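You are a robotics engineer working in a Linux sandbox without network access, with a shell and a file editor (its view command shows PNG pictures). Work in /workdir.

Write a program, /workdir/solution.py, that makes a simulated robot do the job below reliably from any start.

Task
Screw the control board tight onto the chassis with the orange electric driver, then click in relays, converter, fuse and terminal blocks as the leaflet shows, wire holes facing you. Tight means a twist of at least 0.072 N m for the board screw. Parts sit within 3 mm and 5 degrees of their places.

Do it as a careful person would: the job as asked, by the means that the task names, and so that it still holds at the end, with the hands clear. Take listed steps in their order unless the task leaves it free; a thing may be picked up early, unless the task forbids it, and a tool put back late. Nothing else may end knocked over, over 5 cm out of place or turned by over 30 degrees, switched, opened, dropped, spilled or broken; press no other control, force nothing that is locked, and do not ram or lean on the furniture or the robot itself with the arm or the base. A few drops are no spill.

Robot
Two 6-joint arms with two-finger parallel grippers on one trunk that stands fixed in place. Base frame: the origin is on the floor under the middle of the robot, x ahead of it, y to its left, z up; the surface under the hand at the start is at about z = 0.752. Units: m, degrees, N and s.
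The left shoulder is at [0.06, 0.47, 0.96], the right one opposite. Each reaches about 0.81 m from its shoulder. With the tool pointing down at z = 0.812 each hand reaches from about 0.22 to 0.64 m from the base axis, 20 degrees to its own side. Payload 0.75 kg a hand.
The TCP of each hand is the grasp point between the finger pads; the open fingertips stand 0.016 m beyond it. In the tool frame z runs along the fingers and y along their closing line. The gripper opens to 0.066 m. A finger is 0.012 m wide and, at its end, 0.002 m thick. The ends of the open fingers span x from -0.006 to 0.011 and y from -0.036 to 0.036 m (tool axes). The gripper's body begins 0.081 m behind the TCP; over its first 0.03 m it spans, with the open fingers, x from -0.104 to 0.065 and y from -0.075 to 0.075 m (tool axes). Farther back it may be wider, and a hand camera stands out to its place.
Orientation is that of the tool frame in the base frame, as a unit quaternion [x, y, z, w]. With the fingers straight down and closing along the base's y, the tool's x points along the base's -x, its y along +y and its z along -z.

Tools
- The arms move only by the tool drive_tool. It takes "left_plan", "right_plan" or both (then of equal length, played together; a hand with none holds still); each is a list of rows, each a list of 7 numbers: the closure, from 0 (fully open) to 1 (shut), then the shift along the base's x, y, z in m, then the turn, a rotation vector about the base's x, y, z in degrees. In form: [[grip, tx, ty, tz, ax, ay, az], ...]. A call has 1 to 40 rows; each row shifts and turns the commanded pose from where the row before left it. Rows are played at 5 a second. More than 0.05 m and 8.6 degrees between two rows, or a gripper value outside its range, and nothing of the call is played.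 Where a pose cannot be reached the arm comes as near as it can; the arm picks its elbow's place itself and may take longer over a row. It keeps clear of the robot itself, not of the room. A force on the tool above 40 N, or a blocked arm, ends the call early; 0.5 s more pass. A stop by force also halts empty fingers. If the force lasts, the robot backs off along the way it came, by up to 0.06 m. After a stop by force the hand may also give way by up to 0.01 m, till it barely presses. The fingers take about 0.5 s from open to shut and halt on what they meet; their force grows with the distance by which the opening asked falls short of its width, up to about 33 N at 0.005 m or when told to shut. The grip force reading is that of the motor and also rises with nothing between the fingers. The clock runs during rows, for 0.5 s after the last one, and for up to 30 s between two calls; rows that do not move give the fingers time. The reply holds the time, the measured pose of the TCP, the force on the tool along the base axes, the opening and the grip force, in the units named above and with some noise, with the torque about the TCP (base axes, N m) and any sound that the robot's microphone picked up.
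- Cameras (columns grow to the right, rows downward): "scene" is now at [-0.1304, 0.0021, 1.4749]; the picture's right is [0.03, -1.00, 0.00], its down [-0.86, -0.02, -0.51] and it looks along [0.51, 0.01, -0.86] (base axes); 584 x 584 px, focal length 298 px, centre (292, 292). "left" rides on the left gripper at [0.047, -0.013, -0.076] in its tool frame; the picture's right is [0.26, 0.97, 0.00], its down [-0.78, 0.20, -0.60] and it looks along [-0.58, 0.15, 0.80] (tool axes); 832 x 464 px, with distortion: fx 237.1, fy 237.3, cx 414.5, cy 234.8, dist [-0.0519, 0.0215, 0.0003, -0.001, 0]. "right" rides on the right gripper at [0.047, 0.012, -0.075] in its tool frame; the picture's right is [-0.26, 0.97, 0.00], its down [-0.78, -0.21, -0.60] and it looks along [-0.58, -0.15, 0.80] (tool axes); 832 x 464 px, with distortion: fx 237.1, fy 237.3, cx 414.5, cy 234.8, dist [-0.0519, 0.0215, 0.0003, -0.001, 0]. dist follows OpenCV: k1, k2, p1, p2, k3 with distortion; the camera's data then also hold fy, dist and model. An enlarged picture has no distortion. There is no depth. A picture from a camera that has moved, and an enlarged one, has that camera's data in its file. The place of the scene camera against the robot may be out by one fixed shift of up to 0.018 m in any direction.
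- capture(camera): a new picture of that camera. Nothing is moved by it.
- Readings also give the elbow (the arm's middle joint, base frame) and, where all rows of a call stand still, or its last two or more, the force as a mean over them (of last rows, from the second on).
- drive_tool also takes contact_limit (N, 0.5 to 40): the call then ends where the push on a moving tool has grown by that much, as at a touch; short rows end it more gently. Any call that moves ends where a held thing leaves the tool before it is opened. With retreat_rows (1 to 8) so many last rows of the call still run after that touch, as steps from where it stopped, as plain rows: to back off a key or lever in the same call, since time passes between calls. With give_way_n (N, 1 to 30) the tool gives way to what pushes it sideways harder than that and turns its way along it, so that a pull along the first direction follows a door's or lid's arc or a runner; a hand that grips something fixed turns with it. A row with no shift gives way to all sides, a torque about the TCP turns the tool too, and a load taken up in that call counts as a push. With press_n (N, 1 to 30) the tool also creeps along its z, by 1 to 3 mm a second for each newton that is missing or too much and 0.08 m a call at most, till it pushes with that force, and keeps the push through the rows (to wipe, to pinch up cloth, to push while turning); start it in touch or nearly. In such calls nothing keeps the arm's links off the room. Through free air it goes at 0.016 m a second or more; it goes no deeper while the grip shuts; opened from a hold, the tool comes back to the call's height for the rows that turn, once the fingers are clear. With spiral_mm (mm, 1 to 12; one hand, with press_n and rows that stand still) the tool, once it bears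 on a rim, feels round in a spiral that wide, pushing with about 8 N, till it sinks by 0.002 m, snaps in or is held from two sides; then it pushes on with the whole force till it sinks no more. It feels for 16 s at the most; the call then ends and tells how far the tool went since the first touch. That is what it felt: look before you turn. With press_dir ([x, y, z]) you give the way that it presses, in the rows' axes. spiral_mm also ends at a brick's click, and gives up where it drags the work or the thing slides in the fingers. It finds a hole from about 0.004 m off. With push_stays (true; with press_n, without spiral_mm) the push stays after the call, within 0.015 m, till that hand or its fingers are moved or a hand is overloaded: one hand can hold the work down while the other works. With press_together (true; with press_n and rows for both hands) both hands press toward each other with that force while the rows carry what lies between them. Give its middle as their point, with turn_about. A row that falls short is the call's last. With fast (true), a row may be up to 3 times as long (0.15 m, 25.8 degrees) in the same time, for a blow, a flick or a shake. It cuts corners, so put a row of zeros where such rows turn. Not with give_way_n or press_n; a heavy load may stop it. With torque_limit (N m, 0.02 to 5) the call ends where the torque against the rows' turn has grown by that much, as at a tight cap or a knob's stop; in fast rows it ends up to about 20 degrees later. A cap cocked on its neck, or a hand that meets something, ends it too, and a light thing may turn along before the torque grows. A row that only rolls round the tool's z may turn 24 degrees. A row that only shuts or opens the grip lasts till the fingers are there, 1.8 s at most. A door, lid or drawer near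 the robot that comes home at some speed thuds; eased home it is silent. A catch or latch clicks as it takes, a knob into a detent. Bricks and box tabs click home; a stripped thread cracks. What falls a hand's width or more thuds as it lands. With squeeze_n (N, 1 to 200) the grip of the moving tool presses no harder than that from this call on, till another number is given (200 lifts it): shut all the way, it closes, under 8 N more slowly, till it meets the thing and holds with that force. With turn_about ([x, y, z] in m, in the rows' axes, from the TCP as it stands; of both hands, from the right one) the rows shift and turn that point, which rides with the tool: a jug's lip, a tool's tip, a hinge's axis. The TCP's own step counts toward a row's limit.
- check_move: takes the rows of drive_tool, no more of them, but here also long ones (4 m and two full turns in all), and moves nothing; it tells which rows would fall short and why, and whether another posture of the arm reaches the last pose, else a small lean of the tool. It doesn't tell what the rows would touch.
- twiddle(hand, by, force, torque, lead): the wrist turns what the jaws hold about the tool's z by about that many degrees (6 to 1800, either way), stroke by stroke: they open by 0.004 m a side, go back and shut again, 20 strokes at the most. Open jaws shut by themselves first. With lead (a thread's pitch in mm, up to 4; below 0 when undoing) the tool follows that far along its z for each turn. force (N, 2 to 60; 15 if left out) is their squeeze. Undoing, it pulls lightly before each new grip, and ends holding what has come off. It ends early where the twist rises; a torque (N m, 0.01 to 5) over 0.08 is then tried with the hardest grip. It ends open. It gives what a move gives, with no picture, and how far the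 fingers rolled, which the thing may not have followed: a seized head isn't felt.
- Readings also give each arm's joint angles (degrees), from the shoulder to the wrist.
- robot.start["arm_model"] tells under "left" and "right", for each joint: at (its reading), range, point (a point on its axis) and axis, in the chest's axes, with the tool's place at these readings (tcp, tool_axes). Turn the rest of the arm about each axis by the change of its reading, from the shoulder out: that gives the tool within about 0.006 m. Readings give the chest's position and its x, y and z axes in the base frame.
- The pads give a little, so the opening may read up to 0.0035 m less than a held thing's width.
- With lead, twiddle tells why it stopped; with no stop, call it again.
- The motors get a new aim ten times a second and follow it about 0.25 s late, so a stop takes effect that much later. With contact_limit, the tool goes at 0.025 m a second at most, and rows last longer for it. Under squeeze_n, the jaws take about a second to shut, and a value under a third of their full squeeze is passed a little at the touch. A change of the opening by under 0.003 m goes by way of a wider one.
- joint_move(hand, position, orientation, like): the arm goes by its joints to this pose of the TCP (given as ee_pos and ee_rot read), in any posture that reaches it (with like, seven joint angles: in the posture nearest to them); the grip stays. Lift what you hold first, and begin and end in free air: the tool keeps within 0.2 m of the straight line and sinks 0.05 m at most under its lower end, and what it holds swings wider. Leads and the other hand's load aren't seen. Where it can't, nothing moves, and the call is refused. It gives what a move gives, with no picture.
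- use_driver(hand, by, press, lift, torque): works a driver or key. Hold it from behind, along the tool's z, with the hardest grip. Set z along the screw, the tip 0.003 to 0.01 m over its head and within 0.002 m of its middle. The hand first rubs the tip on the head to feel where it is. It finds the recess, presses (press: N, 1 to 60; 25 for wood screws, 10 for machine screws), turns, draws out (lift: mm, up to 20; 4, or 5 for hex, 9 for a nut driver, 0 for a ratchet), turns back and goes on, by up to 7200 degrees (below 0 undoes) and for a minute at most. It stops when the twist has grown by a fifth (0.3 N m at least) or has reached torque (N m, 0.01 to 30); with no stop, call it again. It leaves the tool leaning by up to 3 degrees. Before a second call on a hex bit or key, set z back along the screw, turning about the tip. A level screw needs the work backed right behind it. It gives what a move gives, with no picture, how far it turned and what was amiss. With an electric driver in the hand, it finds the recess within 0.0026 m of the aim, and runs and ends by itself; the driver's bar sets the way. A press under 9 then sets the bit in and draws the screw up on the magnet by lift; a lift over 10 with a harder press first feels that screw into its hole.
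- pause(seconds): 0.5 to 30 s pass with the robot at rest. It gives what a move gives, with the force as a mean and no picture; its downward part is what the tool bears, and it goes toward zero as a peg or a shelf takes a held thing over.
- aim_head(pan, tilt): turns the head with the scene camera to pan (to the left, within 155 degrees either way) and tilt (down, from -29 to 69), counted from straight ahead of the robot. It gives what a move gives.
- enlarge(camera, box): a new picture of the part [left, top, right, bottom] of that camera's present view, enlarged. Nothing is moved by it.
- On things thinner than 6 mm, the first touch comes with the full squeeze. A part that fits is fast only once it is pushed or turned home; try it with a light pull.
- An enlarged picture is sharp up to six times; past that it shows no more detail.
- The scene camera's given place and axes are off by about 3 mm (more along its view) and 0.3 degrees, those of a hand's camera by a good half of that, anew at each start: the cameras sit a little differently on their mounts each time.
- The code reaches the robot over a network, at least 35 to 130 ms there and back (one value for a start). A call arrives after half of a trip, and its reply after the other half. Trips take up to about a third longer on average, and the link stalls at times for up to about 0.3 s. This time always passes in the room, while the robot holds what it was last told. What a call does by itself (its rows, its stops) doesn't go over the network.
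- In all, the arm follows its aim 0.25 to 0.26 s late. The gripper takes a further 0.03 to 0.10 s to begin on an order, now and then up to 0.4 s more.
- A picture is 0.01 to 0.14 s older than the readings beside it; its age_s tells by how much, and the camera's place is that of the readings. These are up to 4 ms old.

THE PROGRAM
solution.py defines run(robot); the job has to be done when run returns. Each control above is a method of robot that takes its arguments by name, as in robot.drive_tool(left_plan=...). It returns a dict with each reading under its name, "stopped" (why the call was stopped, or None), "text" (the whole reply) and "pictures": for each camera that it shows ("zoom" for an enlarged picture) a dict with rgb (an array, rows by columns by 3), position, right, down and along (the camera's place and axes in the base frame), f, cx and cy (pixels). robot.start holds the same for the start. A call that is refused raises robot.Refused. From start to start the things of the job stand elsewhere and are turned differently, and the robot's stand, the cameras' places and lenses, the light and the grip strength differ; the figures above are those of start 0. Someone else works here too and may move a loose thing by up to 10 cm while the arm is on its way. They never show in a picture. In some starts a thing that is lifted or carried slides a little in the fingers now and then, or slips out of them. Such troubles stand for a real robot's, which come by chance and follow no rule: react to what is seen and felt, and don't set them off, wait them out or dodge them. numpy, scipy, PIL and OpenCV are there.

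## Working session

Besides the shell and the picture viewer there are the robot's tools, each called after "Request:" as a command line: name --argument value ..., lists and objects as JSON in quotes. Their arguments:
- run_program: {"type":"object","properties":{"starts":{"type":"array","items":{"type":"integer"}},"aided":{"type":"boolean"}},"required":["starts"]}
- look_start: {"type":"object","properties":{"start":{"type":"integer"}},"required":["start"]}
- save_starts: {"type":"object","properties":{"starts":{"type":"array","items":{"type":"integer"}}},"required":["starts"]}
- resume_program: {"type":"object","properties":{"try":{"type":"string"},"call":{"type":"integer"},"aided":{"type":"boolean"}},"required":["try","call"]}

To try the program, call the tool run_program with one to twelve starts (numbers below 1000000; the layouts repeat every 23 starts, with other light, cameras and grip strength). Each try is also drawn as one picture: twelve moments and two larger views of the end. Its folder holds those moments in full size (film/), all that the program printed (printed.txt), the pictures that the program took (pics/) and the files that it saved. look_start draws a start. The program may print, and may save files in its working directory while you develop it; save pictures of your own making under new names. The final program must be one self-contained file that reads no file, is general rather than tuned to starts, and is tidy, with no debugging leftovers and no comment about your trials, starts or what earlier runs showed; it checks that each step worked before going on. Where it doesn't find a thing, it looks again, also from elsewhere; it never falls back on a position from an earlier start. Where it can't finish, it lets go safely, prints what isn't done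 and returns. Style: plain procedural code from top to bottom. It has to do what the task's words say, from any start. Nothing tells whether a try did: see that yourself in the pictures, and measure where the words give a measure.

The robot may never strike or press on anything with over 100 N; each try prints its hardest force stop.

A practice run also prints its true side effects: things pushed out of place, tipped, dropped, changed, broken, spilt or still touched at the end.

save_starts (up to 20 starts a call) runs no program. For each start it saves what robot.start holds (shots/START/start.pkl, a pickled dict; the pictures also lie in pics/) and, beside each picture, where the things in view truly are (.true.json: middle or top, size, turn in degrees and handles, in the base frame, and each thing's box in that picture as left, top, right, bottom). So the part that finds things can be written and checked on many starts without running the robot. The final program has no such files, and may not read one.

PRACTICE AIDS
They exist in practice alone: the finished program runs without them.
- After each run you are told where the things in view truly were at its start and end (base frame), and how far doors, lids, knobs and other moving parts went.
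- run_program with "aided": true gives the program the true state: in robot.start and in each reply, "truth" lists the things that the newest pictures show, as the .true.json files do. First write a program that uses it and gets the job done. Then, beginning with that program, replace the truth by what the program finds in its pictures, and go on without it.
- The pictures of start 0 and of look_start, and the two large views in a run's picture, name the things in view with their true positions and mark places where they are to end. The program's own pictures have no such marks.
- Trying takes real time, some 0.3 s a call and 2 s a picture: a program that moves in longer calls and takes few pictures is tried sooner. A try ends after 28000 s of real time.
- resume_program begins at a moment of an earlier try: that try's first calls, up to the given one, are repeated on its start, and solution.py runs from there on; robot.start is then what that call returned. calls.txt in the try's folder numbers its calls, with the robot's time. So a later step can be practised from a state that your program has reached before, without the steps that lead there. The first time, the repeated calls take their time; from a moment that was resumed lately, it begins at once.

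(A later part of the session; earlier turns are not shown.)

```bash
cd /workdir && ls && wc -l src/* && cat src/z_run.py
```

```text
build.sh
d.sh
dev
final.sh
o.sh
pics
rp.py
runs
shots
sk.py
solution.py
src
start0
view
    82 src/a_geo.py
   134 src/b_arm.py
   267 src/c_vis.py
   163 src/d_models.py
   210 src/e_look.py
   325 src/f_move.py
   415 src/g_find.py
   221 src/h_plan.py
   360 src/i_hand.py
   415 src/j_steps.py
   145 src/z_run.py
  2737 total


# ------------------------------------------------------------------ the job

def new_job(robot):
    start = robot.start
    job = {"robot": robot, "arms": [new_arm("left", 1, start), new_arm("right", -1, start)], "gains": None,
           "heard": "", "misses": [], "lost at": {}, "failures": 0}
    take_readings(job, start)
    for arm in job["arms"]:
        shot = start["pictures"][arm["name"]]
        arm["view"] = as_picture(shot, given_frame(shot))
        arm["mount"] = arm["given mount"] = inverse(chain(arm, arm["q"])[0]) @ given_frame(shot)
        arm["aim"] = arm["q"] - lag(arm, arm["q"], 0)
        arm["park"] = joints_for(arm, pointing(arm, arm["shoulder"] + [0.2, 0.14 * arm["side"], 0.13], 10))
    lowest = min(hand_frame(arm)[2, 3] for arm in job["arms"])
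    unseen = {"solids": [solid(0 * Z, (3, 3, min(lowest - 0.05, 0.98)))]}
    counts = {"screw": 4, "blue relay": 2, "yellow relay": 2}
    job["things"] = [new_thing("bench", np.eye(4), unseen)]
    job["things"] += [new_thing(kind) for kind in MODELS for _ in range(counts.get(kind, 1))]
    return job


def look_round(job):
    """Move the arms out of the way and find the things on the bench."""
    for arm in job["arms"]:
        park(job, arm)
    for pan, tilt in ((0, 50), (8, 44), (-8, 56)):
        job["robot"].aim_head(pan=pan, tilt=tilt)
        shot = job["robot"].capture(camera="scene")["pictures"]["scene"]
        job["scene"] = as_picture(shot, given_frame(shot))
        job["tiles"] = bench_tiles(job["scene"])
        bench = {"solids": [solid(0 * Z, (3, 3, MAT)), solid(0 * Z, (2 * DECK_FRONT, 1.3, DECK_TOP))]}
        job["things"] = [new_thing("bench", np.eye(4), bench)] + [new_thing(old["kind"]) for old in job["things"][1:]]
        survey(job)
        if all(loose_things(job, kind) for kind in ("chassis", "holder")):
            return
    raise Trouble("the chassis or the driver's holder isn't to be seen")


def calibrate(job, arm):
    """Learn how the hand truly lies against its readings, by looking at the chassis from several sides."""
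    point = things_of(job, "chassis")[0]["frame"][:3, 3] + Y * 0.03 * arm["side"]
    park(job, other_arm(job, arm))
    mounted, sightings = False, 0
    for slope, spin, reach in ((60, 0, 0.26), (45, 45, 0.22), (45, -45, 0.22), (75, 0, 0.2), (40, 0, 0.3),
                               (50, 25, 0.26), (50, -25, 0.26), (35, 10, 0.2)):
        q = viewpoint(job, arm, point, reach, (slope, slope - 15), (spin,)) if sightings < 4 else None
        if q is not None:
            travel(job, arm, q)
            fingers = carry(hand_frame(arm), around(Z * 0.005, 0.05))
            mounted = mounted or learn_mount(arm, [hand_picture(job, arm), hand_picture(job, arm, fingers)])
            sightings += mounted and sight(job, arm)
    if sightings < 2:
        raise Trouble("the " + arm["name"] + " hand's camera doesn't make out the chassis")


def put_away(job, arm):
    """Put what the hand holds in a safe place."""
    thing = arm["load"]
    if thing["kind"] == "driver":
        return_driver(job)
    elif thing["kind"] == "board":
        put_down(job, arm, [thing["home"]])
    else:
        measure_load(job, arm)
        room = room_for(job, thing)
        sides = [stops for stops in stops_for(job, thing)
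                 if stops and seat_for_load(room, arm, stops)[0] < OUT_OF_REACH]
        put_down(job, arm, (sides + [[thing["home"]]])[0])


def lift_clear(job, arm):
    """Raise a hand that is close to the things on the bench."""
    for _ in range(3):
        goal = shifted(hand_frame(arm), Z * 0.028)
        close = clearance(arm, arm["q"], present_shape(arm), obstacles_for(job)) < 0.012
        if close and line_joints(arm, arm["q"], goal):
            glide(job, arm, goal, learn=False)


def tidy_up(job):
    """After a step has gone wrong: empty the hands and look at the bench anew."""
    for arm in job["arms"]:
        lift_clear(job, arm)
    for arm in job["arms"]:
        if arm["load"]:
            put_away(job, arm)
    if "tiles" in job:
        survey(job)


def attempt(job, name, step, *details):
    """Do a step, and again from a fresh look if it goes wrong; tells whether it is done."""
    for failures in range(6):
        job["failures"] = failures
        try:
            if failures:
                tidy_up(job)
            step(job, *details)
            return True
        except Exception as trouble:
            print("While trying to", name + ":", trouble)
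            if not isinstance(trouble, Trouble): import traceback; traceback.print_exc(file=sys.stdout)  # DEV
            save(job, "trouble")  # DEV
    return False


def set_down_here(job, arm):
    """Lower the load till it touches whatever is under it, and let go."""
    height = lowest_point(arm["load"]["model"], load_frame(arm)) - MAT
    glide(job, arm, shifted(hand_frame(arm), -Z * height), 0.02, learn=False, contact_limit=8)
    let_go(job, arm)


def stand_down(job):
    """Leave both hands empty and clear of the work."""
    for unload in (put_away, put_away, set_down_here):
        for arm in sorted(job["arms"], key=lambda arm: not arm["load"]):
            try:
                lift_clear(job, arm)
                if arm["load"]:
                    unload(job, arm)
                park(job, arm)
            except Exception as trouble:
                print("While clearing the", arm["name"], "hand:", trouble)


def steps_of(job):
    steps = [("find the things", look_round)]
    steps += [("calibrate the " + arm["name"] + " hand", calibrate, arm) for arm in job["arms"][::-1]]
    steps += [("fetch out what is hard to reach", fetch_out), ("seat the board", seat_board)]
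    steps += [(f"set a screw at {hole}", set_screw, hole) for hole in SCREW_HOLES]
    steps += [(f"tighten the screw at {hole}", tighten, hole) for hole in SCREW_HOLES[::-1]]
    steps += [("put the driver back", return_driver)]
    return steps + [(f"click in the {kind} at {x, y}", click_in, kind, x, y) for kind, x, y in SOCKETS]


def run(robot):
    job = new_job(robot)
    steps = steps_of(job)
    while steps and attempt(job, *steps[0]):
        steps.pop(0)
    stand_down(job)
    print("Not done: " + "; ".join(step[0] for step in steps) if steps else "The control unit is put together.")
```

```bash
cd /workdir && cat src/g_find.py; cat dev/tsurvey.py
```

```text
# ------------------------------------------------------------------ finding things

def new_thing(kind, frame=None, model=None):
    return {"kind": kind, "frame": frame, "model": model or MODELS[kind], "seat": None, "home": None, "tight": False,
            "marks": np.zeros(2), "tried": [], "shaken": False, "faint": False}


def things_of(job, kind):
    return [thing for thing in job["things"] if thing["kind"] == kind]


def middle_of(thing):
    return carry(thing["frame"], thing["model"]["middle"])


def lose(job, thing, point):
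    """Note that a thing has gone astray near this point."""
    thing.update(frame=None, seat=None, shaken=True)
    job["lost at"][thing["kind"]] = point


def forget(job, thing):
    """Give up a thing's place; one that has been given up twice is passed over in later pictures."""
    job["misses"].append((thing["kind"], middle_of(thing)))
    thing["frame"] = None


def bench_tiles(view):
    """Rows of boxes that cover the bench in the scene camera's view."""
    whole = len(view["free"])
    pixels = np.clip(project(view, [[0.2, 0.72, MAT], [0.2, -0.72, MAT], [0.95, 0, MAT + 0.28]]), 0, whole)
    side = round(whole * view["f"] / 1400)
    counts = np.minimum(np.ceil(np.ptp(pixels, axis=0) / side), whole // side).astype(int)
    left, top = np.clip((pixels.min(0) + pixels.max(0) - counts * side) // 2, 0, whole - counts * side).astype(int)
    return [[[x, y, x + side, y + side] for x in range(left, left + counts[0] * side, side)]
            for y in range(top, top + counts[1] * side, side)]


def bench_picture(job):
    """The whole bench, put together from enlarged pictures that are evened out by a wide one."""
    wide = job["robot"].capture(camera="scene")["pictures"]["scene"]["rgb"]
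    shots = [[job["robot"].enlarge(camera="scene", box=box)["pictures"]["zoom"] for box in row] for row in job["tiles"]]
    rgb = np.vstack([np.hstack([shot["rgb"] * np.float32(wide[y0:y1, x0:x1].mean((0, 1)) / shot["rgb"].mean((0, 1)))
                                for shot, (x0, y0, x1, y1) in zip(*row)]) for row in zip(shots, job["tiles"])])
    if job["gains"] is None:
        job["gains"] = mat_gains(rgb)
    return as_picture(dict(shots[0][0], rgb=rgb), job["scene"]["frame"], job["gains"])


def cut_out(picture, points, most):
    """The part of a picture round the points, reduced to so many pixels a side at most."""
    whole = np.array(picture["free"].shape[::-1])
    pixels = project(picture, points)
    low = np.clip(pixels.min(0) - 16, 0, whole - 32).astype(int)
    high = np.clip(pixels.max(0) + 16, low + 32, whole).astype(int)
    step = int((high - low).max() // most) + 1
    size = np.maximum((high - low) // step, 1)
    part = slice(low[1], low[1] + size[1] * step), slice(low[0], low[0] + size[0] * step)
    return {"frame": picture["frame"], "f": picture["f"] / step, "centre": (picture["centre"] + 0.5 - low) / step - 0.5,
            **{key: cv2.resize(picture[key][part], size, interpolation=cv2.INTER_AREA) for key in ("rgb", "free")}}


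def looks(tones, colour):
    """Where no other colour fits much better than this one."""
    best = np.min([colour_distance(tones, other) for other in COLOURS if other != "metal"], 0)
    return colour_distance(tones, colour) < np.minimum(1.3 * best + 0.05, 0.6)


def bench_grid(step, height):
    x, y = np.meshgrid(np.arange(0.2, 1.0, step), np.arange(-0.74, 0.74, step), indexing="ij")
    return np.stack([x, y, np.full_like(x, height)], -1)


def on_map(cells, points):
    """What a map of the bench, in cells of 4 mm, holds at these points."""
    return sample(cells, (np.asarray(points)[..., 1::-1] - [-0.74, 0.2]) / (4 * MM))


def unexplained(job, picture, but, on_work):
    """Where the picture shows none of the known things but trays; or, with on_work, where it shows their plates."""
    taken, work = np.zeros((2, *picture["free"].shape), np.uint8)
    for thing in standing(job, but):
        boxes = solids_of([thing])
        if thing["kind"] in ("chassis", "board", "board rest", "screw plate"):
            paint(work, picture, np.vstack([corners(box) for box in boxes]), 1)
            boxes = boxes[1:]
        for box in [] if thing["kind"] == "bench" or "tray" in thing["kind"] else boxes:
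            paint(taken, picture, around(corners(box), 2.5 * MM), 1)
    return picture["free"] * ((work == on_work) & (taken == 0))


def patches(rgb, colour, size):
    """Where a picture has this colour. Bare metal of this size (pixels) is told by being brighter than what is round
    it or, seen from close by, paler."""
    if colour != "metal":
        return looks(tone(rgb), colour)
    backdrop = cv2.medianBlur(np.clip(rgb, 0, 255).astype(np.uint8), min(int(size * 0.7), 60) * 2 + 3)
    tint, tint_round = (norm(tone(each)[..., 1:]) for each in (rgb, backdrop))
    paler = (tint < 0.7 * tint_round - 0.04) & (size > 36)
    return ((rgb[..., 0] > 1.15 * backdrop[..., 0] + 9) | paler) & (tint < 0.28)


def glitter(picture, size):
    """Where the picture is mottled, as on the thread and the facets of a screw of this size (pixels)."""
    shades = cv2.GaussianBlur(tone(picture["rgb"])[..., 0], (0, 0), 0.6)
    return cv2.cornerMinEigenVal(shades, int(np.clip(size / 6, 4, 14))) > 0.0025


def likely_spots(job, picture, model, but=(), on_work=False):
    """Places on the bench where the picture has a patch of the model's colour and size, the clearest first."""
    cells = 12
    grid = bench_grid(model["size"] / cells, MAT + model["rests"][0][1] * MM)
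    pixels = project(picture, grid)
    patch = np.float32(patches(sample(picture["rgb"], pixels), model["colour"], cells))
    if model["colour"] == "metal":
        size = 0.8 * model["size"] * picture["f"] / (picture["frame"][2, 3] - MAT)
        patch = (patch if on_work else 0.6 * patch + 0.4) * sample(np.float32(glitter(picture, size)), pixels)
    patch *= sample(unexplained(job, picture, but, on_work), pixels) > 250
    patch *= on_map(job["bench"], on_level(picture, pixels, MAT))
    near, far = (cv2.GaussianBlur(patch, (0, 0), cells * k, borderType=cv2.BORDER_CONSTANT) for k in (0.36, 1))
    response = near - far * model["small"]
    peaks = (response == cv2.dilate(response, np.ones((7, 7)))) & (response > 0.025)
    peaks &= grid[..., 0] < (0.85 if model["small"] else 1)
    return grid[peaks][np.argsort(-response[peaks])]


def resting_place(job, picture, spot, height):
    """Where the ray to the spot first comes to this height over the mat or something flat on it."""
    pixel, best = project(picture, spot), None
    for centre, half in solids_of(standing(job)):
        point = on_level(picture, pixel, centre[2, 3] + half[2] + height)
        flat = centre[2, 2] > 0.99 and half[:2].min() > 0.019
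        if flat and np.all(np.abs(carry(inverse(centre), point))[:2] < half[:2] - 5 * MM):
            best = point if best is None or point[2] > best[2] else best
    return spot if best is None else best


def filling(picture, model, frame, blockers):
    """How much more of a small thing's outline is filled with its colour, or glitters, than of a band round it."""
    size = model["size"] * picture["f"] / carry(inverse(picture["frame"]), frame[:3, 3])[2]
    if "signs" not in picture:
        coloured = patches(picture["rgb"], model["colour"], size)
        mottled = glitter(picture, size) if model["colour"] == "metal" else coloured
        picture["signs"] = np.dstack([mottled * (0.5 + 0.5 * coloured), mottled & coloured])
    inside, band = np.zeros((2, *picture["free"].shape), np.uint8)
    for box in placed(model["solids"], frame):
        paint(inside, picture, corners(box), 1)
        paint(band, picture, corners((box[0], box[1] + 5 * MM)), 1)
    for box in placed(model["solids"], frame):
        paint(band, picture, corners((box[0], box[1] + 1.5 * MM)), 0)
    shares = []
    for mask in (inside, band):
        rows, columns = np.nonzero(mask & picture["free"])
        some = np.c_[columns, rows][::len(rows) // 300 + 1]
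        eye = picture["frame"][:3, 3]
        some = some[~hidden(eye, eye + rays(picture, some) * (norm(frame[:3, 3] - eye) - model["size"]), blockers)]
        shares.append(picture["signs"][some[:, 1], some[:, 0]].sum(0) / max(len(some), 1))
    return np.max(shares[0] - 2 * shares[1])


def rough_frames(job, picture, model, spot, blockers):
    """The few ways of lying near the spot that suit the picture best."""
    size = model["size"]
    blur = np.clip(round(size / 14 * picture["f"] / carry(inverse(picture["frame"]), spot)[2], 1), 1.2, 4.5)
    steps = sorted(range(-6, 7), key=abs)
    offsets = np.array([pose((x * size / 14, y * size / 14, 0)) for x in steps for y in steps])
    starts = []
    for rotation, height, period in model["rests"]:
        level = on_level(picture, project(picture, spot), MAT + height * MM)
        middle = resting_place(job, picture, spot, height * MM) if model["small"] else level
        ranked = []
        for yaw in range(0, period, 12):
            frames = offsets @ upright(middle, wrap(yaw, period)) @ pose(rotation=rotation) @ pose(-model["middle"])
            scores = rank_frames(picture, model, frames, blur, blockers)
            ranked.append((scores.max(), frames[scores.argmax()]))
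        starts += sorted(ranked, key=lambda entry: -entry[0])[:period // 90 + 2]
    least = max(0.1, 0.6 * max(score for score, _ in starts))
    return [fit([picture], model, frame, spread((size * 100, size * 100, 0.05), (0.3, 0.3, 10)),
                (round(2 * blur) + 1, 4, 3), blockers, carry(frame, model["middle"]))["frame"]
            for score, frame in starts if score > least]


def close_views(pictures, model, spot):
    return [cut_out(picture, around(spot, model["radius"] + model["size"] / 2), 260 if model["small"] else 900)
            for picture in pictures]


def judge(views, model, frame, blockers):
    """Fit the model to the first view. Its merit tells how well all the views bear it out: about 1 or more if the
    thing is there."""
    small, raised_up = model["small"], model["colour"] in ("steel", "board", "orange") and not model["small"]
    sigma = spread(5, (1.5, 1.5, 8)) if raised_up else spread((2, 2, 0.05), (0.2, 0.2, 8))
    fits = []
    for view in views:
        start = fits[0]["frame"] if fits else frame
        found = fit([view], model, start, sigma, (6, 4, 3) if small and not fits else (10, 7, 5, 4, 3), blockers,
                    carry(start, model["middle"]))
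        extra = filling(view, model, found["frame"], blockers) if small else 0.35
        extra += 0.1 * (model["colour"] == "metal") + 0.12 * (small and lean_of(start) < 45)
        fits.append(dict(found, merit=found["hits"] / (found["shown"] + 6) + extra))
    weights = [min(each["shown"], 20) + 1 for each in fits]
    return dict(fits[0], merit=np.average([each["merit"] for each in fits], weights=weights))


def match_near(job, pictures, model, spot, blockers):
    """The best fit of the model near the spot in the first picture, however it lies; the others are witnesses."""
    rough = cut_out(pictures[0], around(spot, model["radius"] + model["size"] / 2), 110 if model["small"] else 260)
    if model["colour"] == "tray":
        rough["free"] = unexplained(job, rough, (), False)
    views = close_views(pictures, model, spot)
    fits = [judge(views, model, frame, blockers) for frame in rough_frames(job, rough, model, spot, blockers)]
    return max(fits, key=lambda found: found["merit"], default={"merit": 0})


def read_print(picture, kind, face):
    """How clearly the print on a part's top, which lies at this frame, reads from the front (1) or from behind (-1)."""
    text, width, shade = PRINTS[kind]
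    ink = cv2.putText(np.zeros((120, 400), np.uint8), text, (20, 90), cv2.FONT_HERSHEY_SIMPLEX, 2.5, 255, 9)
    left, top, wide, high = cv2.boundingRect(ink)
    ink = cv2.resize(ink[top:top + high, left:left + wide], (round(4 * width), 23), interpolation=cv2.INTER_AREA)
    ink = cv2.GaussianBlur(np.pad(np.float32(ink) * shade, 2), (0, 0), 1)
    reach = 0.425 * PARTS[kind][1][1]
    points = [[mm(x, y, 0) for y in np.arange(reach, -reach, -0.25)] for x in np.arange(6, -6, -0.25)]
    shades = tone(sample(picture["rgb"], project(picture, carry(face, points))))[..., 0]
    front, behind = (cv2.matchTemplate(shades, each, cv2.TM_CCOEFF_NORMED).max() for each in (ink, ink[::-1, ::-1]))
    note("print", kind, front, behind)  # DEV
    return np.clip((front - behind) / 0.15, -1, 1) if max(front, behind) > 0.55 else 0.0


def read_marks(job, picture, thing):
    """Tell a part's top by its print or screws, and its front by that print or by its wire holes; turn its frame to
    suit. thing["marks"] sums up how clearly the front and the top have been seen."""
    (centre, half), = solids_of([thing])
    eye, blockers = picture["frame"][:3, 3], blockers_for(job, [thing])
    grid = np.stack(np.meshgrid(*[np.linspace(-0.7, 0.7, 15)] * 2), -1).reshape(-1, 2)
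    for i, (axis, marked) in enumerate(((0, -1), (2, 1))):
        side = np.sign((eye - centre[:3, 3]) @ centre[:3, axis])
        points = carry(centre, np.insert(grid, axis, side, 1) * half)
        facing = unit(eye - points.mean(0)) @ centre[:3, axis] * side
        pixels = project(picture, points)
        shown = (sample(picture["free"], pixels) > 250) & ~hidden(eye, points, blockers)
        if facing > 0.25 and shown.mean() > 0.7 and (axis == 2 or thing["kind"] not in PRINTS):
            shades = tone(sample(picture["rgb"], pixels[shown]))[:, 0]
            plane = np.c_[grid[shown], np.ones(shown.sum())]
            busy = np.ptp(np.percentile(shades - plane @ np.linalg.lstsq(plane, shades, rcond=None)[0], [4, 96]))
            note("marks", thing["kind"], axis, side, facing, busy)  # DEV
            thing["marks"][i] += side * marked * np.clip((busy - 0.3) / 0.15, -1, 1) * min(2 * facing, 1)
            if thing["kind"] in PRINTS:
                reading = read_print(picture, thing["kind"], centre @ pose(Z * half[2] * side, turn(X, 90 - 90 * side)))
                thing["marks"] += reading, side * abs(reading)
    for mark, axis in zip(thing["marks"], (Z, X)):
        if mark < 0:
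            thing["frame"] = nudged(thing["frame"], np.r_[0 * Z, thing["frame"][:3, :3] @ axis * np.pi], centre[:3, 3])
    thing["marks"] = np.abs(thing["marks"])


def find_kind(job, picture, kind, most, near=None):
    """Fits of up to so many things of this kind that the picture shows and that aren't known yet: on the mat and the
    trays or, near a given point, on the work itself."""
    model, blockers, fits, chosen = MODELS[kind], blockers_for(job), [], []
    misses = [point for other, point in job["misses"] if other == kind]
    known = [point for point in misses if (norm(misses - point) < 0.012).sum() > 1]
    known += [middle_of(thing) for thing in standing(job) if thing["model"].get("colour") == model["colour"]]
    spots = likely_spots(job, picture, model, on_work=near is not None)
    if kind == "screw plate":
        spots = [spot for spot in spots if gap(spot[None], obstacles_for(job, but=things_of(job, "bench"))) > 0.008]
    for spot in [spot for spot in spots if near is None or norm((spot - near)[:2]) < 0.16][:5 + 13 * model["small"]]:
        found = match_near(job, [picture], model, spot, blockers)
        note("  try", kind, spot, found.get("hits"), found.get("share"), found["merit"])  # DEV
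        if found["merit"] > (0.85 if near is None else 1.05) and found["hits"] > (7 if near is None else 11):
            fits.append(found)
        chosen, taken = [], list(known)
        for found in sorted(fits, key=lambda each: -each["merit"]):
            middle = carry(found["frame"], model["middle"])
            alone = all(norm(middle - point) > 0.55 * model["size"] for point in taken)
            if len(chosen) < most and alone and on_map(job["bench"], middle):
                chosen.append(found)
                taken.append(middle)
        if len(chosen) == most and chosen[-1]["merit"] > 1.2 and near is None:
            break
    for found in chosen:  # DEV
        note("found", kind, carry(found["frame"], model["middle"]) * 1000, yaw_of(found["frame"]), lean_of(found["frame"]), found["hits"], found["share"], found["merit"])  # DEV
    return chosen


def find_in_sockets(job, picture, kind):
    """Fits of parts of this kind that stand in those of their sockets that should be empty."""
    model, blockers, fits = MODELS[kind], blockers_for(job), []
    known = [middle_of(thing) for thing in standing(job) if thing["kind"] == kind]
    for frame in [on_board(job, x, y, SOCKET_FLOOR + 2) for other, x, y in SOCKETS if other == kind]:
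        middle = carry(frame, model["middle"])
        if all(norm(middle - point) > 0.02 for point in known):
            views = close_views([picture], model, middle)
            start = search(views, model, frame, spread((1, 1, 2.5), 2), blockers, middle)
            fits.append(judge(views, model, start["frame"], blockers))
            note("socket", kind, fits[-1]["hits"], fits[-1]["share"], fits[-1]["merit"], twist_between(frame, fits[-1]["frame"], middle) / spread(1, 1))  # DEV
    return [found for found in fits if found["merit"] * found["share"] > 0.97]


def find_missing(job, picture, kinds=MODELS):
    """Look in the picture for each thing whose place isn't known."""
    for kind in kinds:
        missing = [thing for thing in things_of(job, kind) if thing["frame"] is None]
        fits = find_in_sockets(job, picture, kind) if missing and kind in job["lost at"] else []
        if len(fits) < len(missing):
            fits += find_kind(job, picture, kind, len(missing) - len(fits))
        if len(fits) < len(missing) and kind in job["lost at"]:
            fits += find_kind(job, picture, kind, 1, job["lost at"][kind])
        for thing, found in zip(missing, fits):
            frame = found["frame"]
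            faint = thing["model"]["small"] and (found["merit"] < 1.1 or lean_of(frame) > 45)
            thing.update(frame=frame, marks=np.zeros(2), faint=faint)
            holder, rest = things_of(job, "holder")[0], things_of(job, "board rest")[0]
            if kind in PARTS:
                read_marks(job, picture, thing)
            elif kind == "chassis":
                level_scene(job, picture, thing)
            elif kind == "board" and thing["home"] is None and rest["frame"] is None:
                rest["frame"] = upright([*frame[:2, 3], MAT], yaw_of(frame))
            elif kind == "driver" and holder["frame"] is not None and (inverse(holder["frame"]) @ frame)[1, 3] < 0:
                holder["frame"] = holder["frame"] @ upright(0 * Z, 180 * (thing["home"] is None))


def level_scene(job, picture, chassis):
    """The chassis lies level on the mat: that tells how the scene camera truly sits."""
    level = upright([*chassis["frame"][:2, 3], MAT + 12 * MM], wrap(yaw_of(chassis["frame"]), 180))
    seen = chassis["frame"] @ upright(0 * Z, 180 * round((yaw_of(level) - yaw_of(chassis["frame"])) / 180))
    picture["frame"] = job["scene"]["frame"] = level @ inverse(seen) @ picture["frame"]
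    chassis["frame"] = level


def map_mat(job, picture):
    """Note where the mat is bare and how far it reaches, in cells of 4 mm."""
    tones = tone(sample(picture["rgb"], project(picture, bench_grid(4 * MM, MAT))))
    job["bare"] = np.uint8(colour_distance(tones, "mat") < 0.17)
    labels = cv2.connectedComponents(cv2.morphologyEx(job["bare"], cv2.MORPH_OPEN, np.ones((11, 11))))[1]
    areas = np.bincount(labels[labels > 0], minlength=1)
    mat = np.uint8(areas[labels] >= 0.15 * areas.max())
    job["bench"] = cv2.fillConvexPoly(np.zeros_like(mat), cv2.convexHull(cv2.findNonZero(mat)), 1)


def take_stock(job, picture):
    """Check in a picture of the whole bench that the loose things are still in their places, and find the rest. A tray
    or stand that isn't found close to its place is taken to be merely covered."""
    map_mat(job, picture)
    doubtful = []
    for thing in standing(job):
        if thing["kind"] not in ("bench", "chassis") and not thing["seat"]:
            model, blockers = thing["model"], blockers_for(job, [thing])
            found = judge(close_views([picture], model, middle_of(thing)), model, thing["frame"], blockers)
            note("stock", thing["kind"], found["hits"], found["shown"], found["merit"])  # DEV
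            if found["merit"] < 0.85 and found["shown"] > (12 if model["small"] else 60):
                doubtful.append((thing, thing["frame"]))
    for thing, _ in doubtful:
        thing["frame"] = None
    find_missing(job, picture)
    for thing, frame in doubtful:
        if thing["kind"] not in HANDLED and (thing["frame"] is None or norm((thing["frame"] - frame)[:3, 3]) > 0.115):
            thing["frame"] = frame


def survey(job):
    for arm in job["arms"]:
        if not arm["load"]:
            park(job, arm)
    picture = bench_picture(job)
    for arm in job["arms"]:
        mask_arm(picture, arm)
    take_stock(job, picture)
    sketch_all(job, picture)  # DEV


def loose_things(job, kind):
    return [thing for thing in standing(job) if thing["kind"] == kind and not thing["seat"]]


def sure_things(job, kind):
    """The loose things of this kind, after a close look at those that were made out only faintly."""
    for thing in loose_things(job, kind):
        try:
            if thing["faint"]:
                thing["faint"] = False
                inspect(job, thing)
        except Trouble:
            if thing["frame"] is not None:
                raise
    return loose_things(job, kind)


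def look_about(job, kind, count):
    """Look with the hands' cameras till so many loose things of this kind are known: where one was lost or else behind
    the chassis, then all over the bench."""
    first = job["lost at"].get(kind, middle_of(things_of(job, "chassis")[0]) + X * 0.13) * [1, 1, 0] + Z * MAT
    points = [np.array([x, y * side, MAT]) for side in (-1, 1) for x, y in (
        (0.4, 0.08), (0.58, 0.08), (0.76, 0.1), (0.76, 0.35), (0.55, 0.33), (0.34, 0.3), (0.38, 0.56), (0.65, 0.58))]
    for point in [first] + sorted(points, key=lambda point: norm(point - first)):
        arm = job["arms"][int(point[1] < 0)]
        q = viewpoint(job, arm, point, 0.25, (75, 62, 50, 40)) if len(sure_things(job, kind)) < count else None
        if q is not None:
            travel(job, arm, q)
            sight(job, arm)
            find_missing(job, hand_picture(job, arm, around(point, 0.15)), [kind])


def hunt(job, kind):
    """Find a loose thing of this kind."""
    survey(job)
    look_about(job, kind, 1)
    if not sure_things(job, kind):
        for point in [point for other, point in job["misses"] if other == kind]:
            job["lost at"].setdefault(kind, point)
        job["misses"] = []
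        raise Trouble("no " + kind + " is to be seen")
exec(open('/workdir/dev/env.py').read())
NAMES={'white converter':'converter','red fuse carrier':'fuse','board screw':'screw','control board':'board','control chassis':'chassis','electric cross screwdriver':'driver'}
for pat in sys.argv[1:]:
  for run in sorted({r for r,n in snaps(pat,'survey')})[int(os.environ.get('P',0))::int(os.environ.get('N',1))]:
    n=snaps(run,'survey')[0][1]
    if n>20: continue
    t0=time.time();o=io.StringIO();DEV['sk']=False
    with contextlib.redirect_stdout(o): job,a,r=replay(run,n,'survey')
    open('/tmp/find_%s.txt'%run,'w').write(o.getvalue())
    L=tape(run)[0]
    T=list({(t['name'],tuple(t['centre'])):t for m in L if m<45 for t in L[m][3].get('truth') or []}.values())
    out=[];E=[]
    for t in job['things'][1:]:
        if t['frame'] is None: out.append('MISSING '+t['kind']);continue
        c=[x for x in T if NAMES.get(x['name'],x['name'])==t['kind']]
        if not c: continue
        m=middle_of(t) if t['kind']!='screw' else carry(t['frame'],mm(0,0,10));x=min(c,key=lambda x:norm(x['centre']-m));E.append(((m-x['centre'])*1000,t,x))
    off=np.median([e[0] for e in E],0)*[1,1,0] if E else np.zeros(3)
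    for e,t,x in E:
        e=e-off;dy=0 if t['kind']=='screw' else wrap(yaw_of(t['frame'])-x['yaw']-90,360 if 'block' in t['kind'] or t['kind']=='board' else 180)
        if t['model']['size']>.05: e[2]=0
        if norm(e)>4 or (abs(dy)>3 and not (abs(dy)>177 and t['marks'][0]<.5)) or abs(lean_of(t['frame'])-x['tilt'])>4 or (t['kind'] in PARTS and (t['marks'][1]<.5 )): out.append('%s %s yaw %.0f lean %.0f/%d %s'%(t['kind'],e.round(1),dy,lean_of(t['frame']),x['tilt'],t['marks']))
    B=bench_grid(.004,0)[job['bench']>0]
    print(run,'%.0fs'%(time.time()-t0),' '.join(l.split()[-1] for l in [l for l in o.getvalue().split('\n') if ' found ' in l][:8]),*out,sep=' | ',flush=True)
```

```bash
cd /workdir && (python3 dev/tsurvey.py 031_start105 040_start174 043_start220 043_start217 > /tmp/a.txt 2>&1 & python3 dev/tsurvey.py 043_start222 030_start73 037_start151 031_start112 > /tmp/b.txt 2>&1; wait); cat /tmp/a.txt /tmp/b.txt; cat src/i_hand.py
```

```text
031_start105 | 8s | 1.07 1.29 1.29 1.07 1.21 1.25 1.14 1.14 | leaflet [-26.   -5.4   0. ] yaw 0 lean 0/0 [0. 0.]
040_start174 | 9s | 1.08 1.3 1.29 1.07 1.21 1.23 1.14 1.1
043_start220 | 8s | 1.06 1.28 1.29 1.07 1.21 1.25 1.12 1.18 | leaflet [-26.9  -3.4   0. ] yaw 1 lean 0/0 [0. 0.] | orange terminal block [ 4.1 -0.9 -0. ] yaw 179 lean 0/0 [0. 1.] | screw [ 4.2 -1.  -0. ] yaw 0 lean 0/0 [0. 0.]
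043_start217 | 10s | 1.19 1.16 1.25 1.06 1.25 1.25 1.21 1.15 | MISSING screw | leaflet [-27.1  -1.    0. ] yaw -1 lean 0/0 [0. 0.] | green terminal block [ 0.   0.1 -0. ] yaw -180 lean 0/0 [0.   0.41] | orange terminal block [ 0.2 -0.8 -0. ] yaw 3 lean 0/0 [0. 1.] | screw [ 6.  -4.5 -6.3] yaw 0 lean 82/0 [0. 0.]
043_start222 | 10s | 1.14 1.21 1.29 1.07 1.22 1.22 1.09 1.22 | board [4.6 2.1 0. ] yaw -0 lean 0/0 [0. 0.]
030_start73 | 8s | 1.11 1.23 1.31 1.06 1.17 1.23 1.09 1.14 | leaflet [-26.4  -3.    0. ] yaw -1 lean 0/0 [0. 0.]
037_start151 | 7s | 1.07 1.3 1.3 1.07 1.21 1.23 1.11 1.18
031_start112 | 8s | 1.2 1.27 1.3 1.07 1.27 1.24 1.17 1.13


# ------------------------------------------------------------------ taking and putting

def look_closely(job, arm, thing):
    """Find a thing anew from the hand's camera; returns the picture."""
    model, spot, blockers = thing["model"], middle_of(thing), blockers_for(job, [thing])
    room = around(spot, model["radius"] + 0.015)
    pictures = [hand_picture(job, arm, room), scene_picture(job, room)]
    start = search(pictures[:1], model, thing["frame"], spread((3, 3, 1), (0.5, 0.5, 3)), blockers, spot)
    best = judge(close_views(pictures, model, spot), model, start["frame"], blockers)
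    note("close", thing["kind"], best["hits"], best["shown"], best["merit"], twist_between(thing["frame"], best["frame"], spot) / spread(1, 1))  # DEV
    if model["small"] and best["merit"] < 1.3:
        spots = [other for other in likely_spots(job, pictures[0], model, [thing]) if norm(other - spot) < 0.035]
        for other in [spot] + spots[:2]:
            found = match_near(job, pictures, model, other, blockers)
            note("  other", found["merit"], found["merit"] and twist_between(thing["frame"], found["frame"], spot) / spread(1, 1))  # DEV
            if found["merit"] > best["merit"] + 0.12:
                best, thing["marks"] = found, np.zeros(2)
    for picture in pictures: sketch(job, picture, model, best["frame"], blockers)  # DEV
    if best["merit"] < 0.8:
        forget(job, thing)
        raise Trouble("the " + thing["kind"] + " isn't where it was seen")
    thing["frame"] = best["frame"]
    for picture in pictures if thing["kind"] in PARTS else ():
        read_marks(job, picture, thing)
    return pictures[0]


def inspect(job, thing):
    """Go and look at a thing from close by."""
    middle, blockers = middle_of(thing), blockers_for(job, [thing])
    for arm in sorted(job["arms"], key=lambda arm: norm(arm["shoulder"] - middle)):
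        q = viewpoint(job, arm, middle, 0.18, (62, 75, 50, 40),
                      suits=lambda q: sees(arm, q, around(middle + Z * 0.008, 0.002), blockers))
        if q is not None:
            travel(job, arm, q)
            sight(job, arm)
            look_closely(job, arm, thing)
            return


def find_front(job, thing):
    """Look at a terminal block's long sides till it is clear which one has the wire holes."""
    middle, blockers = middle_of(thing), blockers_for(job, [thing])
    for arm in sorted(job["arms"], key=lambda arm: norm(arm["shoulder"] - middle)):
        for front in (thing["frame"][:3, 0], -thing["frame"][:3, 0]):
            def suits(q):
                eye = (hand_frame(arm, q) @ arm["mount"])[:3, 3]
                face = around(middle + front * 0.007, 0.006)
                return unit(eye - middle) @ front > 0.45 and sees(arm, q, face, blockers)

            q = viewpoint(job, arm, middle, 0.18, (40, 52, 30), sorted(range(-135, 136, 15), key=abs), suits)
            if q is not None and thing["marks"][0] < 0.6:
                travel(job, arm, q)
                look_closely(job, arm, thing)
    if thing["marks"][0] < 0.3:
        raise Trouble("the wire holes of the " + thing["kind"] + " aren't to be seen")


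def close_on(job, arm, thing, grip, width):
    """Shut the fingers on the thing and check that they hold it."""
    set_opening(job, arm, 0)
    hold = inverse(hand_frame(arm)) @ thing["frame"]
    note("opening", arm["opening"] * 1000, width * 1000, twist_between(inverse(grip), hold, PAD) / spread(1, 1))  # DEV
    least = 0.008 if skew_of(thing["kind"], grip) > 6 else width - 0.006
    if not least < arm["opening"] < width + 0.002:
        set_opening(job, arm, opening_for(max(width, arm["opening"])))
        glide(job, arm, backed_off(thing["kind"], hand_frame(arm)), learn=False)
        raise Trouble("the fingers didn't close on the " + thing["kind"] + " as they should")
    arm["hold"] = nudged(inverse(grip), twist_between(inverse(grip), hold, PAD) * [1, 0, 1, 0, 1, 0], PAD)
    arm["load"], arm["width"], arm["first hold"] = thing, min(width, arm["opening"] + 0.002), arm["hold"]


def lift(job, arm, goal):
    """Raise the hand with what it has just gripped; if that jams, ease off and go on straight up from there."""
    for _ in range(3):
        glide(job, arm, goal, learn=False)
        if arm["in step"]:
            return
        get_in_step(job, arm)
        goal = shifted(hand_frame(arm), Z * (goal - hand_frame(arm))[2, 3])
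    if (goal - hand_frame(arm))[2, 3] > 0.025:
        raise Trouble("the " + let_go(job, arm)["kind"] + " doesn't come free")


def take(job, plan):
    """Go to the thing, look at it, grip and lift it. Returns False, with an empty hand, if it lies otherwise than
    the plan has it."""
    thing, arm, grip, kind = plan["thing"], plan["arm"], plan["grip"], plan["thing"]["kind"]
    planned = thing["frame"] @ grip
    near = joints_for(arm, planned)
    travel(job, arm, joints_for(arm, backed_off(kind, planned), near), opening_for(plan["width"], plan["wide"]))
    make_room(job, arm, near)
    sight(job, arm)
    picture = look_closely(job, arm, thing)
    change = twist_between(planned, thing["frame"] @ grip)
    if norm(change[:3]) > 0.012 or norm(change[3:]) > np.radians(12):
        return False
    thing["tried"].append(planned)
    glide(job, arm, backed_off(kind, thing["frame"] @ grip, 0.4))
    model, point, blockers = thing["model"], carry(thing["frame"] @ grip, PAD), blockers_for(job, [thing])
    pictures = [picture, hand_picture(job, arm, around(middle_of(thing), model["radius"] + 0.005))]
    found = fit(pictures, model, thing["frame"], spread(2, (1, 1, 2)), (10, 7, 5, 3), blockers, point)
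    last = fit(pictures[1:], model, found["frame"], spread(0.3, 0.3), (4, 3), blockers, point)
    note("near", found["hits"], found["share"], last["share"], twist_between(thing["frame"], found["frame"], point) / spread(1, 1))  # DEV
    sketch(job, pictures[1], model, last["frame"], blockers)  # DEV
    if last["share"] < 0.2 and last["shown"] > 15:
        return False
    thing["frame"] = last["frame"]
    if thing["home"] is None:
        thing["home"] = thing["frame"]
    if point[2] - lowest_point(model, thing["frame"]) < 0.009:
        settle(job, arm, shifted(thing["frame"] @ grip, Z * 0.004), 1.3 * MM)
        push(job, arm, thing["frame"] @ grip, 0.3)
    else:
        settle(job, arm, thing["frame"] @ grip, 1.3 * MM)
    close_on(job, arm, thing, grip, plan["width"])
    lift(job, arm, shifted(thing["frame"] @ grip, Z * (0.08 if kind == "driver" else 0.035)))
    if skew_of(kind, grip) >= 6:
        measure_load(job, arm)
    return True


def make_room(job, arm, q):
    """Send the other arm away if it is close to this posture."""
    other = other_arm(job, arm)
    if not other["load"] and clearance(arm, q, present_shape(arm), packed(arm_solids(other))) < 0.02:
        park(job, other)


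def load_frame(arm):
    return hand_frame(arm) @ arm["hold"]


def hand_for(arm, frame, above=0.0):
    """The hand's frame that has its load at this frame, or so much above it."""
    return shifted(frame, Z * above) @ inverse(arm["hold"])


def load_views(job, arm, cameras, point, reach):
    """Pictures of this part of the load from the head and from these arms' cameras, all in the hand's frame."""
    point = carry(load_frame(arm), point)
    room = around(point, reach)
    pictures = [scene_picture(job, room)]
    pictures += [hand_picture(job, each, room, 700 if each is arm else 1100) for each in cameras if each]
    to_hand = inverse(hand_frame(arm))
    views = [dict(picture, frame=to_hand @ picture["frame"]) for picture in pinned(job, pictures, point)]
    return views, placed(blockers_for(job, [arm["load"]]), to_hand)


def measure_load(job, arm, watcher=None):
    """See how the load truly sits in the hand; returns its frame."""
    thing, model, hold = arm["load"], arm["load"]["model"], arm["hold"]
    views, blockers = load_views(job, arm, (watcher, arm), model["middle"], model["radius"] + 0.008)
    if thing["kind"] in PARTS:
        views = close_views(views, model, carry(hold, model["middle"]))
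    swing = min(0.02 / model["radius"], 1) ** 0.5
    usual = spread((1.2, 0.8, 1.2), np.array([2, 3, 2]) * swing)
    found = search(views, model, hold, usual, blockers, PAD, 5 if thing["kind"] == "screw" else 2)
    if found["share"] < 0.7:
        guesses = [(hold, spread((4, 0.8, 4), (1, 14 * swing, 1)))]
        guesses += [(arm["first hold"], usual)] if thing["kind"] == "screw" else []
        guesses += [(hold @ upright(0 * Z, yaw), spread(2, 4))
                    for yaw in (-50, -32, -15, 15, 32, 50) if thing["kind"] in PARTS]
        least = 1.35 * found["score"] + 3
        for start, sigma in guesses:
            other = search(views, model, start, sigma, blockers, PAD, 2 if len(guesses) > 2 else 6)
            if other["score"] > least and gap(PAD[None], packed(placed(model["solids"], other["frame"]))) < 5 * MM:
                found, least = other, other["score"]
    note("load", found["hits"], found["share"], twist_between(arm["hold"], found["frame"], PAD) / spread(1, 1), "tip", (found["frame"] - arm["hold"])[:3, 3] * 1000)  # DEV
    for view in views: sketch(job, view, model, found["frame"], blockers)  # DEV
    if found["hits"] > 10 and found["share"] > 0.38:
        arm["hold"] = found["frame"]
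    return load_frame(arm)


def measure_tip(job, arm, watcher):
    """Make sure of where the driver's tip is, from close by."""
    model, hold = arm["load"]["model"], arm["hold"]
    views, blockers = load_views(job, arm, [watcher], Z * 0.015, 0.03)
    found = fit(views, model, hold, spread(1, 0.2), (12, 8, 6, 4, 3), blockers)
    note("tip", found["hits"], found["share"], (found["frame"] - arm["hold"])[:3, 3] * 1000)  # DEV
    for view in views: sketch(job, view, model, found["frame"], blockers)  # DEV
    if found["share"] > 0.5:
        arm["hold"] = found["frame"]


def watch(job, arm, hand, point):
    """Bring the other hand's camera to bear on the point at which this one will work; returns that arm or None."""
    other, kind = other_arm(job, arm), arm["load"]["kind"]
    postures = [joints_for(arm, frame, arm["q"]) for frame in (hand, backed_off(kind, hand))]
    busy = [box for q in postures if q is not None for box in arm_solids(arm, q)]
    blockers = blockers_for(job, [arm["load"]]) + placed(gripper_solids(arm), hand)
    shape, points = hand_shape(other, 0.066), around(point + Z * 0.008, 0.006)

    def suits(q):
        return clearance(other, q, shape, packed(busy)) > 0.025 and sees(other, q, points, blockers)

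    eye = (hand_frame(other) @ other["mount"])[:3, 3]
    if norm(eye - point) > 0.27 or unit(eye - point)[2] > 0.7 or other["opening"] < 0.06 or not suits(other["q"]):
        q = viewpoint(job, other, point, 0.2, (30, 40, 22, 52), suits=suits)
        if q is None:
            park(job, other)
            return None
        travel(job, other, q)
        sight(job, other)
    return other


def seat_for_load(room, arm, seats):
    """The effort of the easiest of these frames for the load as it sits in the hand, and that frame."""
    for spare in mm(4, 9):
        cost, seat = best_seat(room, arm, inverse(arm["hold"]), arm["width"], [shifted(s, Z * spare) for s in seats])
        if cost < OUT_OF_REACH:
            break
    return cost, shifted(seat, -Z * spare)


def choose_seat(job, arm, seats):
    """The easiest of the seats for the load as it sits in the hand, or else one that it only just gets to."""
    room, grip = room_for(job, arm["load"]), inverse(arm["hold"])
    cost, seat = seat_for_load(room, arm, seats)
    if cost < OUT_OF_REACH:
        return seat
    postures = [(joints_for(arm, seat @ grip), seat) for seat in seats]
    postures = [(q, seat) for q, seat in postures if q is not None
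                and clearance(arm, q, hand_shape(arm, arm["opening"]), room["obstacles"]) > -3 * MM]
    if not postures:
        raise Trouble("the " + arm["load"]["kind"] + " doesn't sit well in the hand")
    return min(postures, key=lambda entry: strain(entry[0]))[1]


def bring_over(job, arm, seats, depth=0.0, watched=True):
    """Carry the load to just over the easiest of the seats, which lie so deep under their mouth, and measure it there;
    anew if it has moved in the hand. Returns that seat and the arm that looks on."""
    thing = arm["load"]
    for _ in range(3):
        seat = choose_seat(job, arm, seats)
        q = joints_for(arm, hand_for(arm, seat, depth + 0.022), joints_for(arm, hand_for(arm, seat)))
        if q is None:
            raise Trouble("the " + arm["name"] + " hand doesn't reach")
        travel(job, arm, q)
        watcher = watch(job, arm, hand_for(arm, seat), seat[:3, 3] + Z * depth) if watched else None
        if not thing["model"]["small"]:
            sight(job, arm)
            measure_load(job, arm, watcher)
        glide(job, arm, hand_for(arm, seat, depth + (0.019 if thing["kind"] == "screw" else 0.008)))
        sight(job, arm)
        before = load_frame(arm)
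        if norm(twist_between(before, measure_load(job, arm, watcher)) / spread(3, 5)) < 1:
            break
    return seat, watcher


def feel_in(job, arm, watcher, mouth, slack):
    """Dab the load at a hole, each time where that most likely is, till it sinks in."""
    steps = np.arange(-3, 3.01, 0.2) * MM
    offsets = np.array([(x, y, 0) for x in steps for y in steps])
    apart = norm(offsets[:, None] - offsets)
    chance, drift = (1 + (norm(offsets) / MM) ** 2) ** -2.0, np.zeros(3)
    for dab in range(18):
        offset = offsets[(np.exp(-apart ** 2 / (slack ** 2 + 0.5 * MM ** 2)) @ chance).argmax()]
        target = shifted(mouth, offset - drift)
        if dab % 3 == 2:
            glide(job, arm, hand_for(arm, target, 0.019 - 0.004 * (dab % 2)))
            measure_load(job, arm, watcher)
        settle(job, arm, hand_for(arm, target, 0.003), 1.5 * MM)
        push(job, arm, hand_for(arm, target, -1.5 * MM), 1.2)
        tip = (load_frame(arm) - mouth)[:3, 3]
        note("dab", dab, (target - mouth)[:2, 3] * 1000, tip * 1000)  # DEV
        if tip[2] < -1.0 * MM:
            push(job, arm, hand_for(arm, shifted(mouth, tip * [0.5, 0.5, 0]), -4 * MM), 1.5)
            note("deeper", (load_frame(arm) - mouth)[:3, 3] * 1000)  # DEV
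            if (load_frame(arm) - mouth)[2, 3] < -2.3 * MM:
                return
        chance *= 1 - 0.8 * np.exp(-(norm((offsets - tip)[:, :2]) / slack) ** 2)
        drift = np.clip(drift + (tip - offset) * [0.45, 0.45, 0], -2 * MM, 2 * MM)
    raise Trouble("the " + arm["load"]["kind"] + " doesn't go in")


def stir_in(job, arm, watcher, mouth):
    """Bear down on a socket with the part and stir, till it sinks in."""
    for x, y in ((0, 0), (0, 0), (1.5, 0), (-1.5, 0), (0, 1.5), (0, -1.5)):
        target = shifted(mouth, mm(x, y, 0))
        settle(job, arm, hand_for(arm, target, 0.004), 1.5 * MM)
        push(job, arm, hand_for(arm, target, -2.5 * MM), 6, 2, 3.5 * MM)
        note("stir", x, y, (load_frame(arm) - mouth)[:3, 3] * 1000)  # DEV
        if (load_frame(arm) - mouth)[2, 3] < -1.8 * MM or has_clicked(job):
            return
        glide(job, arm, hand_for(arm, mouth, 0.008), learn=False)
        measure_load(job, arm, watcher)
    raise Trouble("the " + arm["load"]["kind"] + " doesn't go in")


def has_clicked(job):
    """Whether a part has been heard to snap in, and not to pop out again."""
    return job["heard"].rfind("snap") > job["heard"].rfind("pop")


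def let_go(job, arm, wide=True):
    """Open the fingers and draw the hand back; returns what it held."""
    thing, hand = arm["load"], hand_frame(arm)
    thing["frame"], arm["load"] = load_frame(arm), None
    set_opening(job, arm, opening_for(arm["width"], wide))
    ways_out = [backed_off(thing["kind"], hand), shifted(hand, -0.05 * hand[:3, 2]),
                backed_off(thing["kind"], hand, 0.5)]
    reachable = [frame for frame in ways_out if line_joints(arm, arm["q"], frame)]
    glide(job, arm, (reachable + ways_out)[0], 0.07, learn=False)
    return thing


def put_down(job, arm, frames):
    seat, _ = bring_over(job, arm, frames, watched=False)
    make_room(job, arm, arm["q"])
    push(job, arm, hand_for(arm, seat, -MM), 0.8, 2)
    if (load_frame(arm) - seat)[2, 3] > 6 * MM:
        job["bare"][norm(bench_grid(4 * MM, seat[2, 3]) - seat[:3, 3]) < 0.03] = 0
        raise Trouble("the " + arm["load"]["kind"] + " doesn't come down to the bench there")
    let_go(job, arm)["tried"] = []


def way_in_hand(arm):
    return {"cost": 0, "thing": arm["load"], "arm": arm, "grip": inverse(arm["hold"]), "width": arm["width"],
            "stop": None}


def lies_on_board(job, thing):
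    return np.all(np.abs(carry(inverse(on_board(job, 0, 0, 0)), middle_of(thing))[:2]) < mm(75, 110))


def fetch(job, kind, seats):
    """Get a loose thing of this kind, first of all one that lies on the board, into a hand that can bring it to one of
    the seats; returns that arm."""
    for tries in range(7):
        if not sure_things(job, kind):
            hunt(job, kind)
        things = loose_things(job, kind)
        things = [thing for thing in things if lies_on_board(job, thing)] or things
        if "terminal" in kind and things[0]["marks"][0] < 0.6:
            find_front(job, things[0])
        plan = plan_fetch(job, [ways_to_take(job, thing) for thing in things], seats)
        if plan is None and not tries:
            inspect(job, things[0])
        elif plan is None:
            neighbours = in_the_way(job, things[0])
            if not neighbours:
                for thing in things:
                    forget(job, thing)
                raise Trouble("no hand can get at the " + kind)
            put_aside(job, neighbours[0])
        elif take(job, plan):
            if skew_of(kind, plan["grip"]) >= 6:
                plan = plan_fetch(job, [[way_in_hand(plan["arm"])]], seats)
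            if plan is None:
                break
            if plan["stop"] is None:
                return plan["arm"]
            put_down(job, plan["arm"], [plan["stop"]])
    raise Trouble("the " + kind + " doesn't come into a hand the right way")
```

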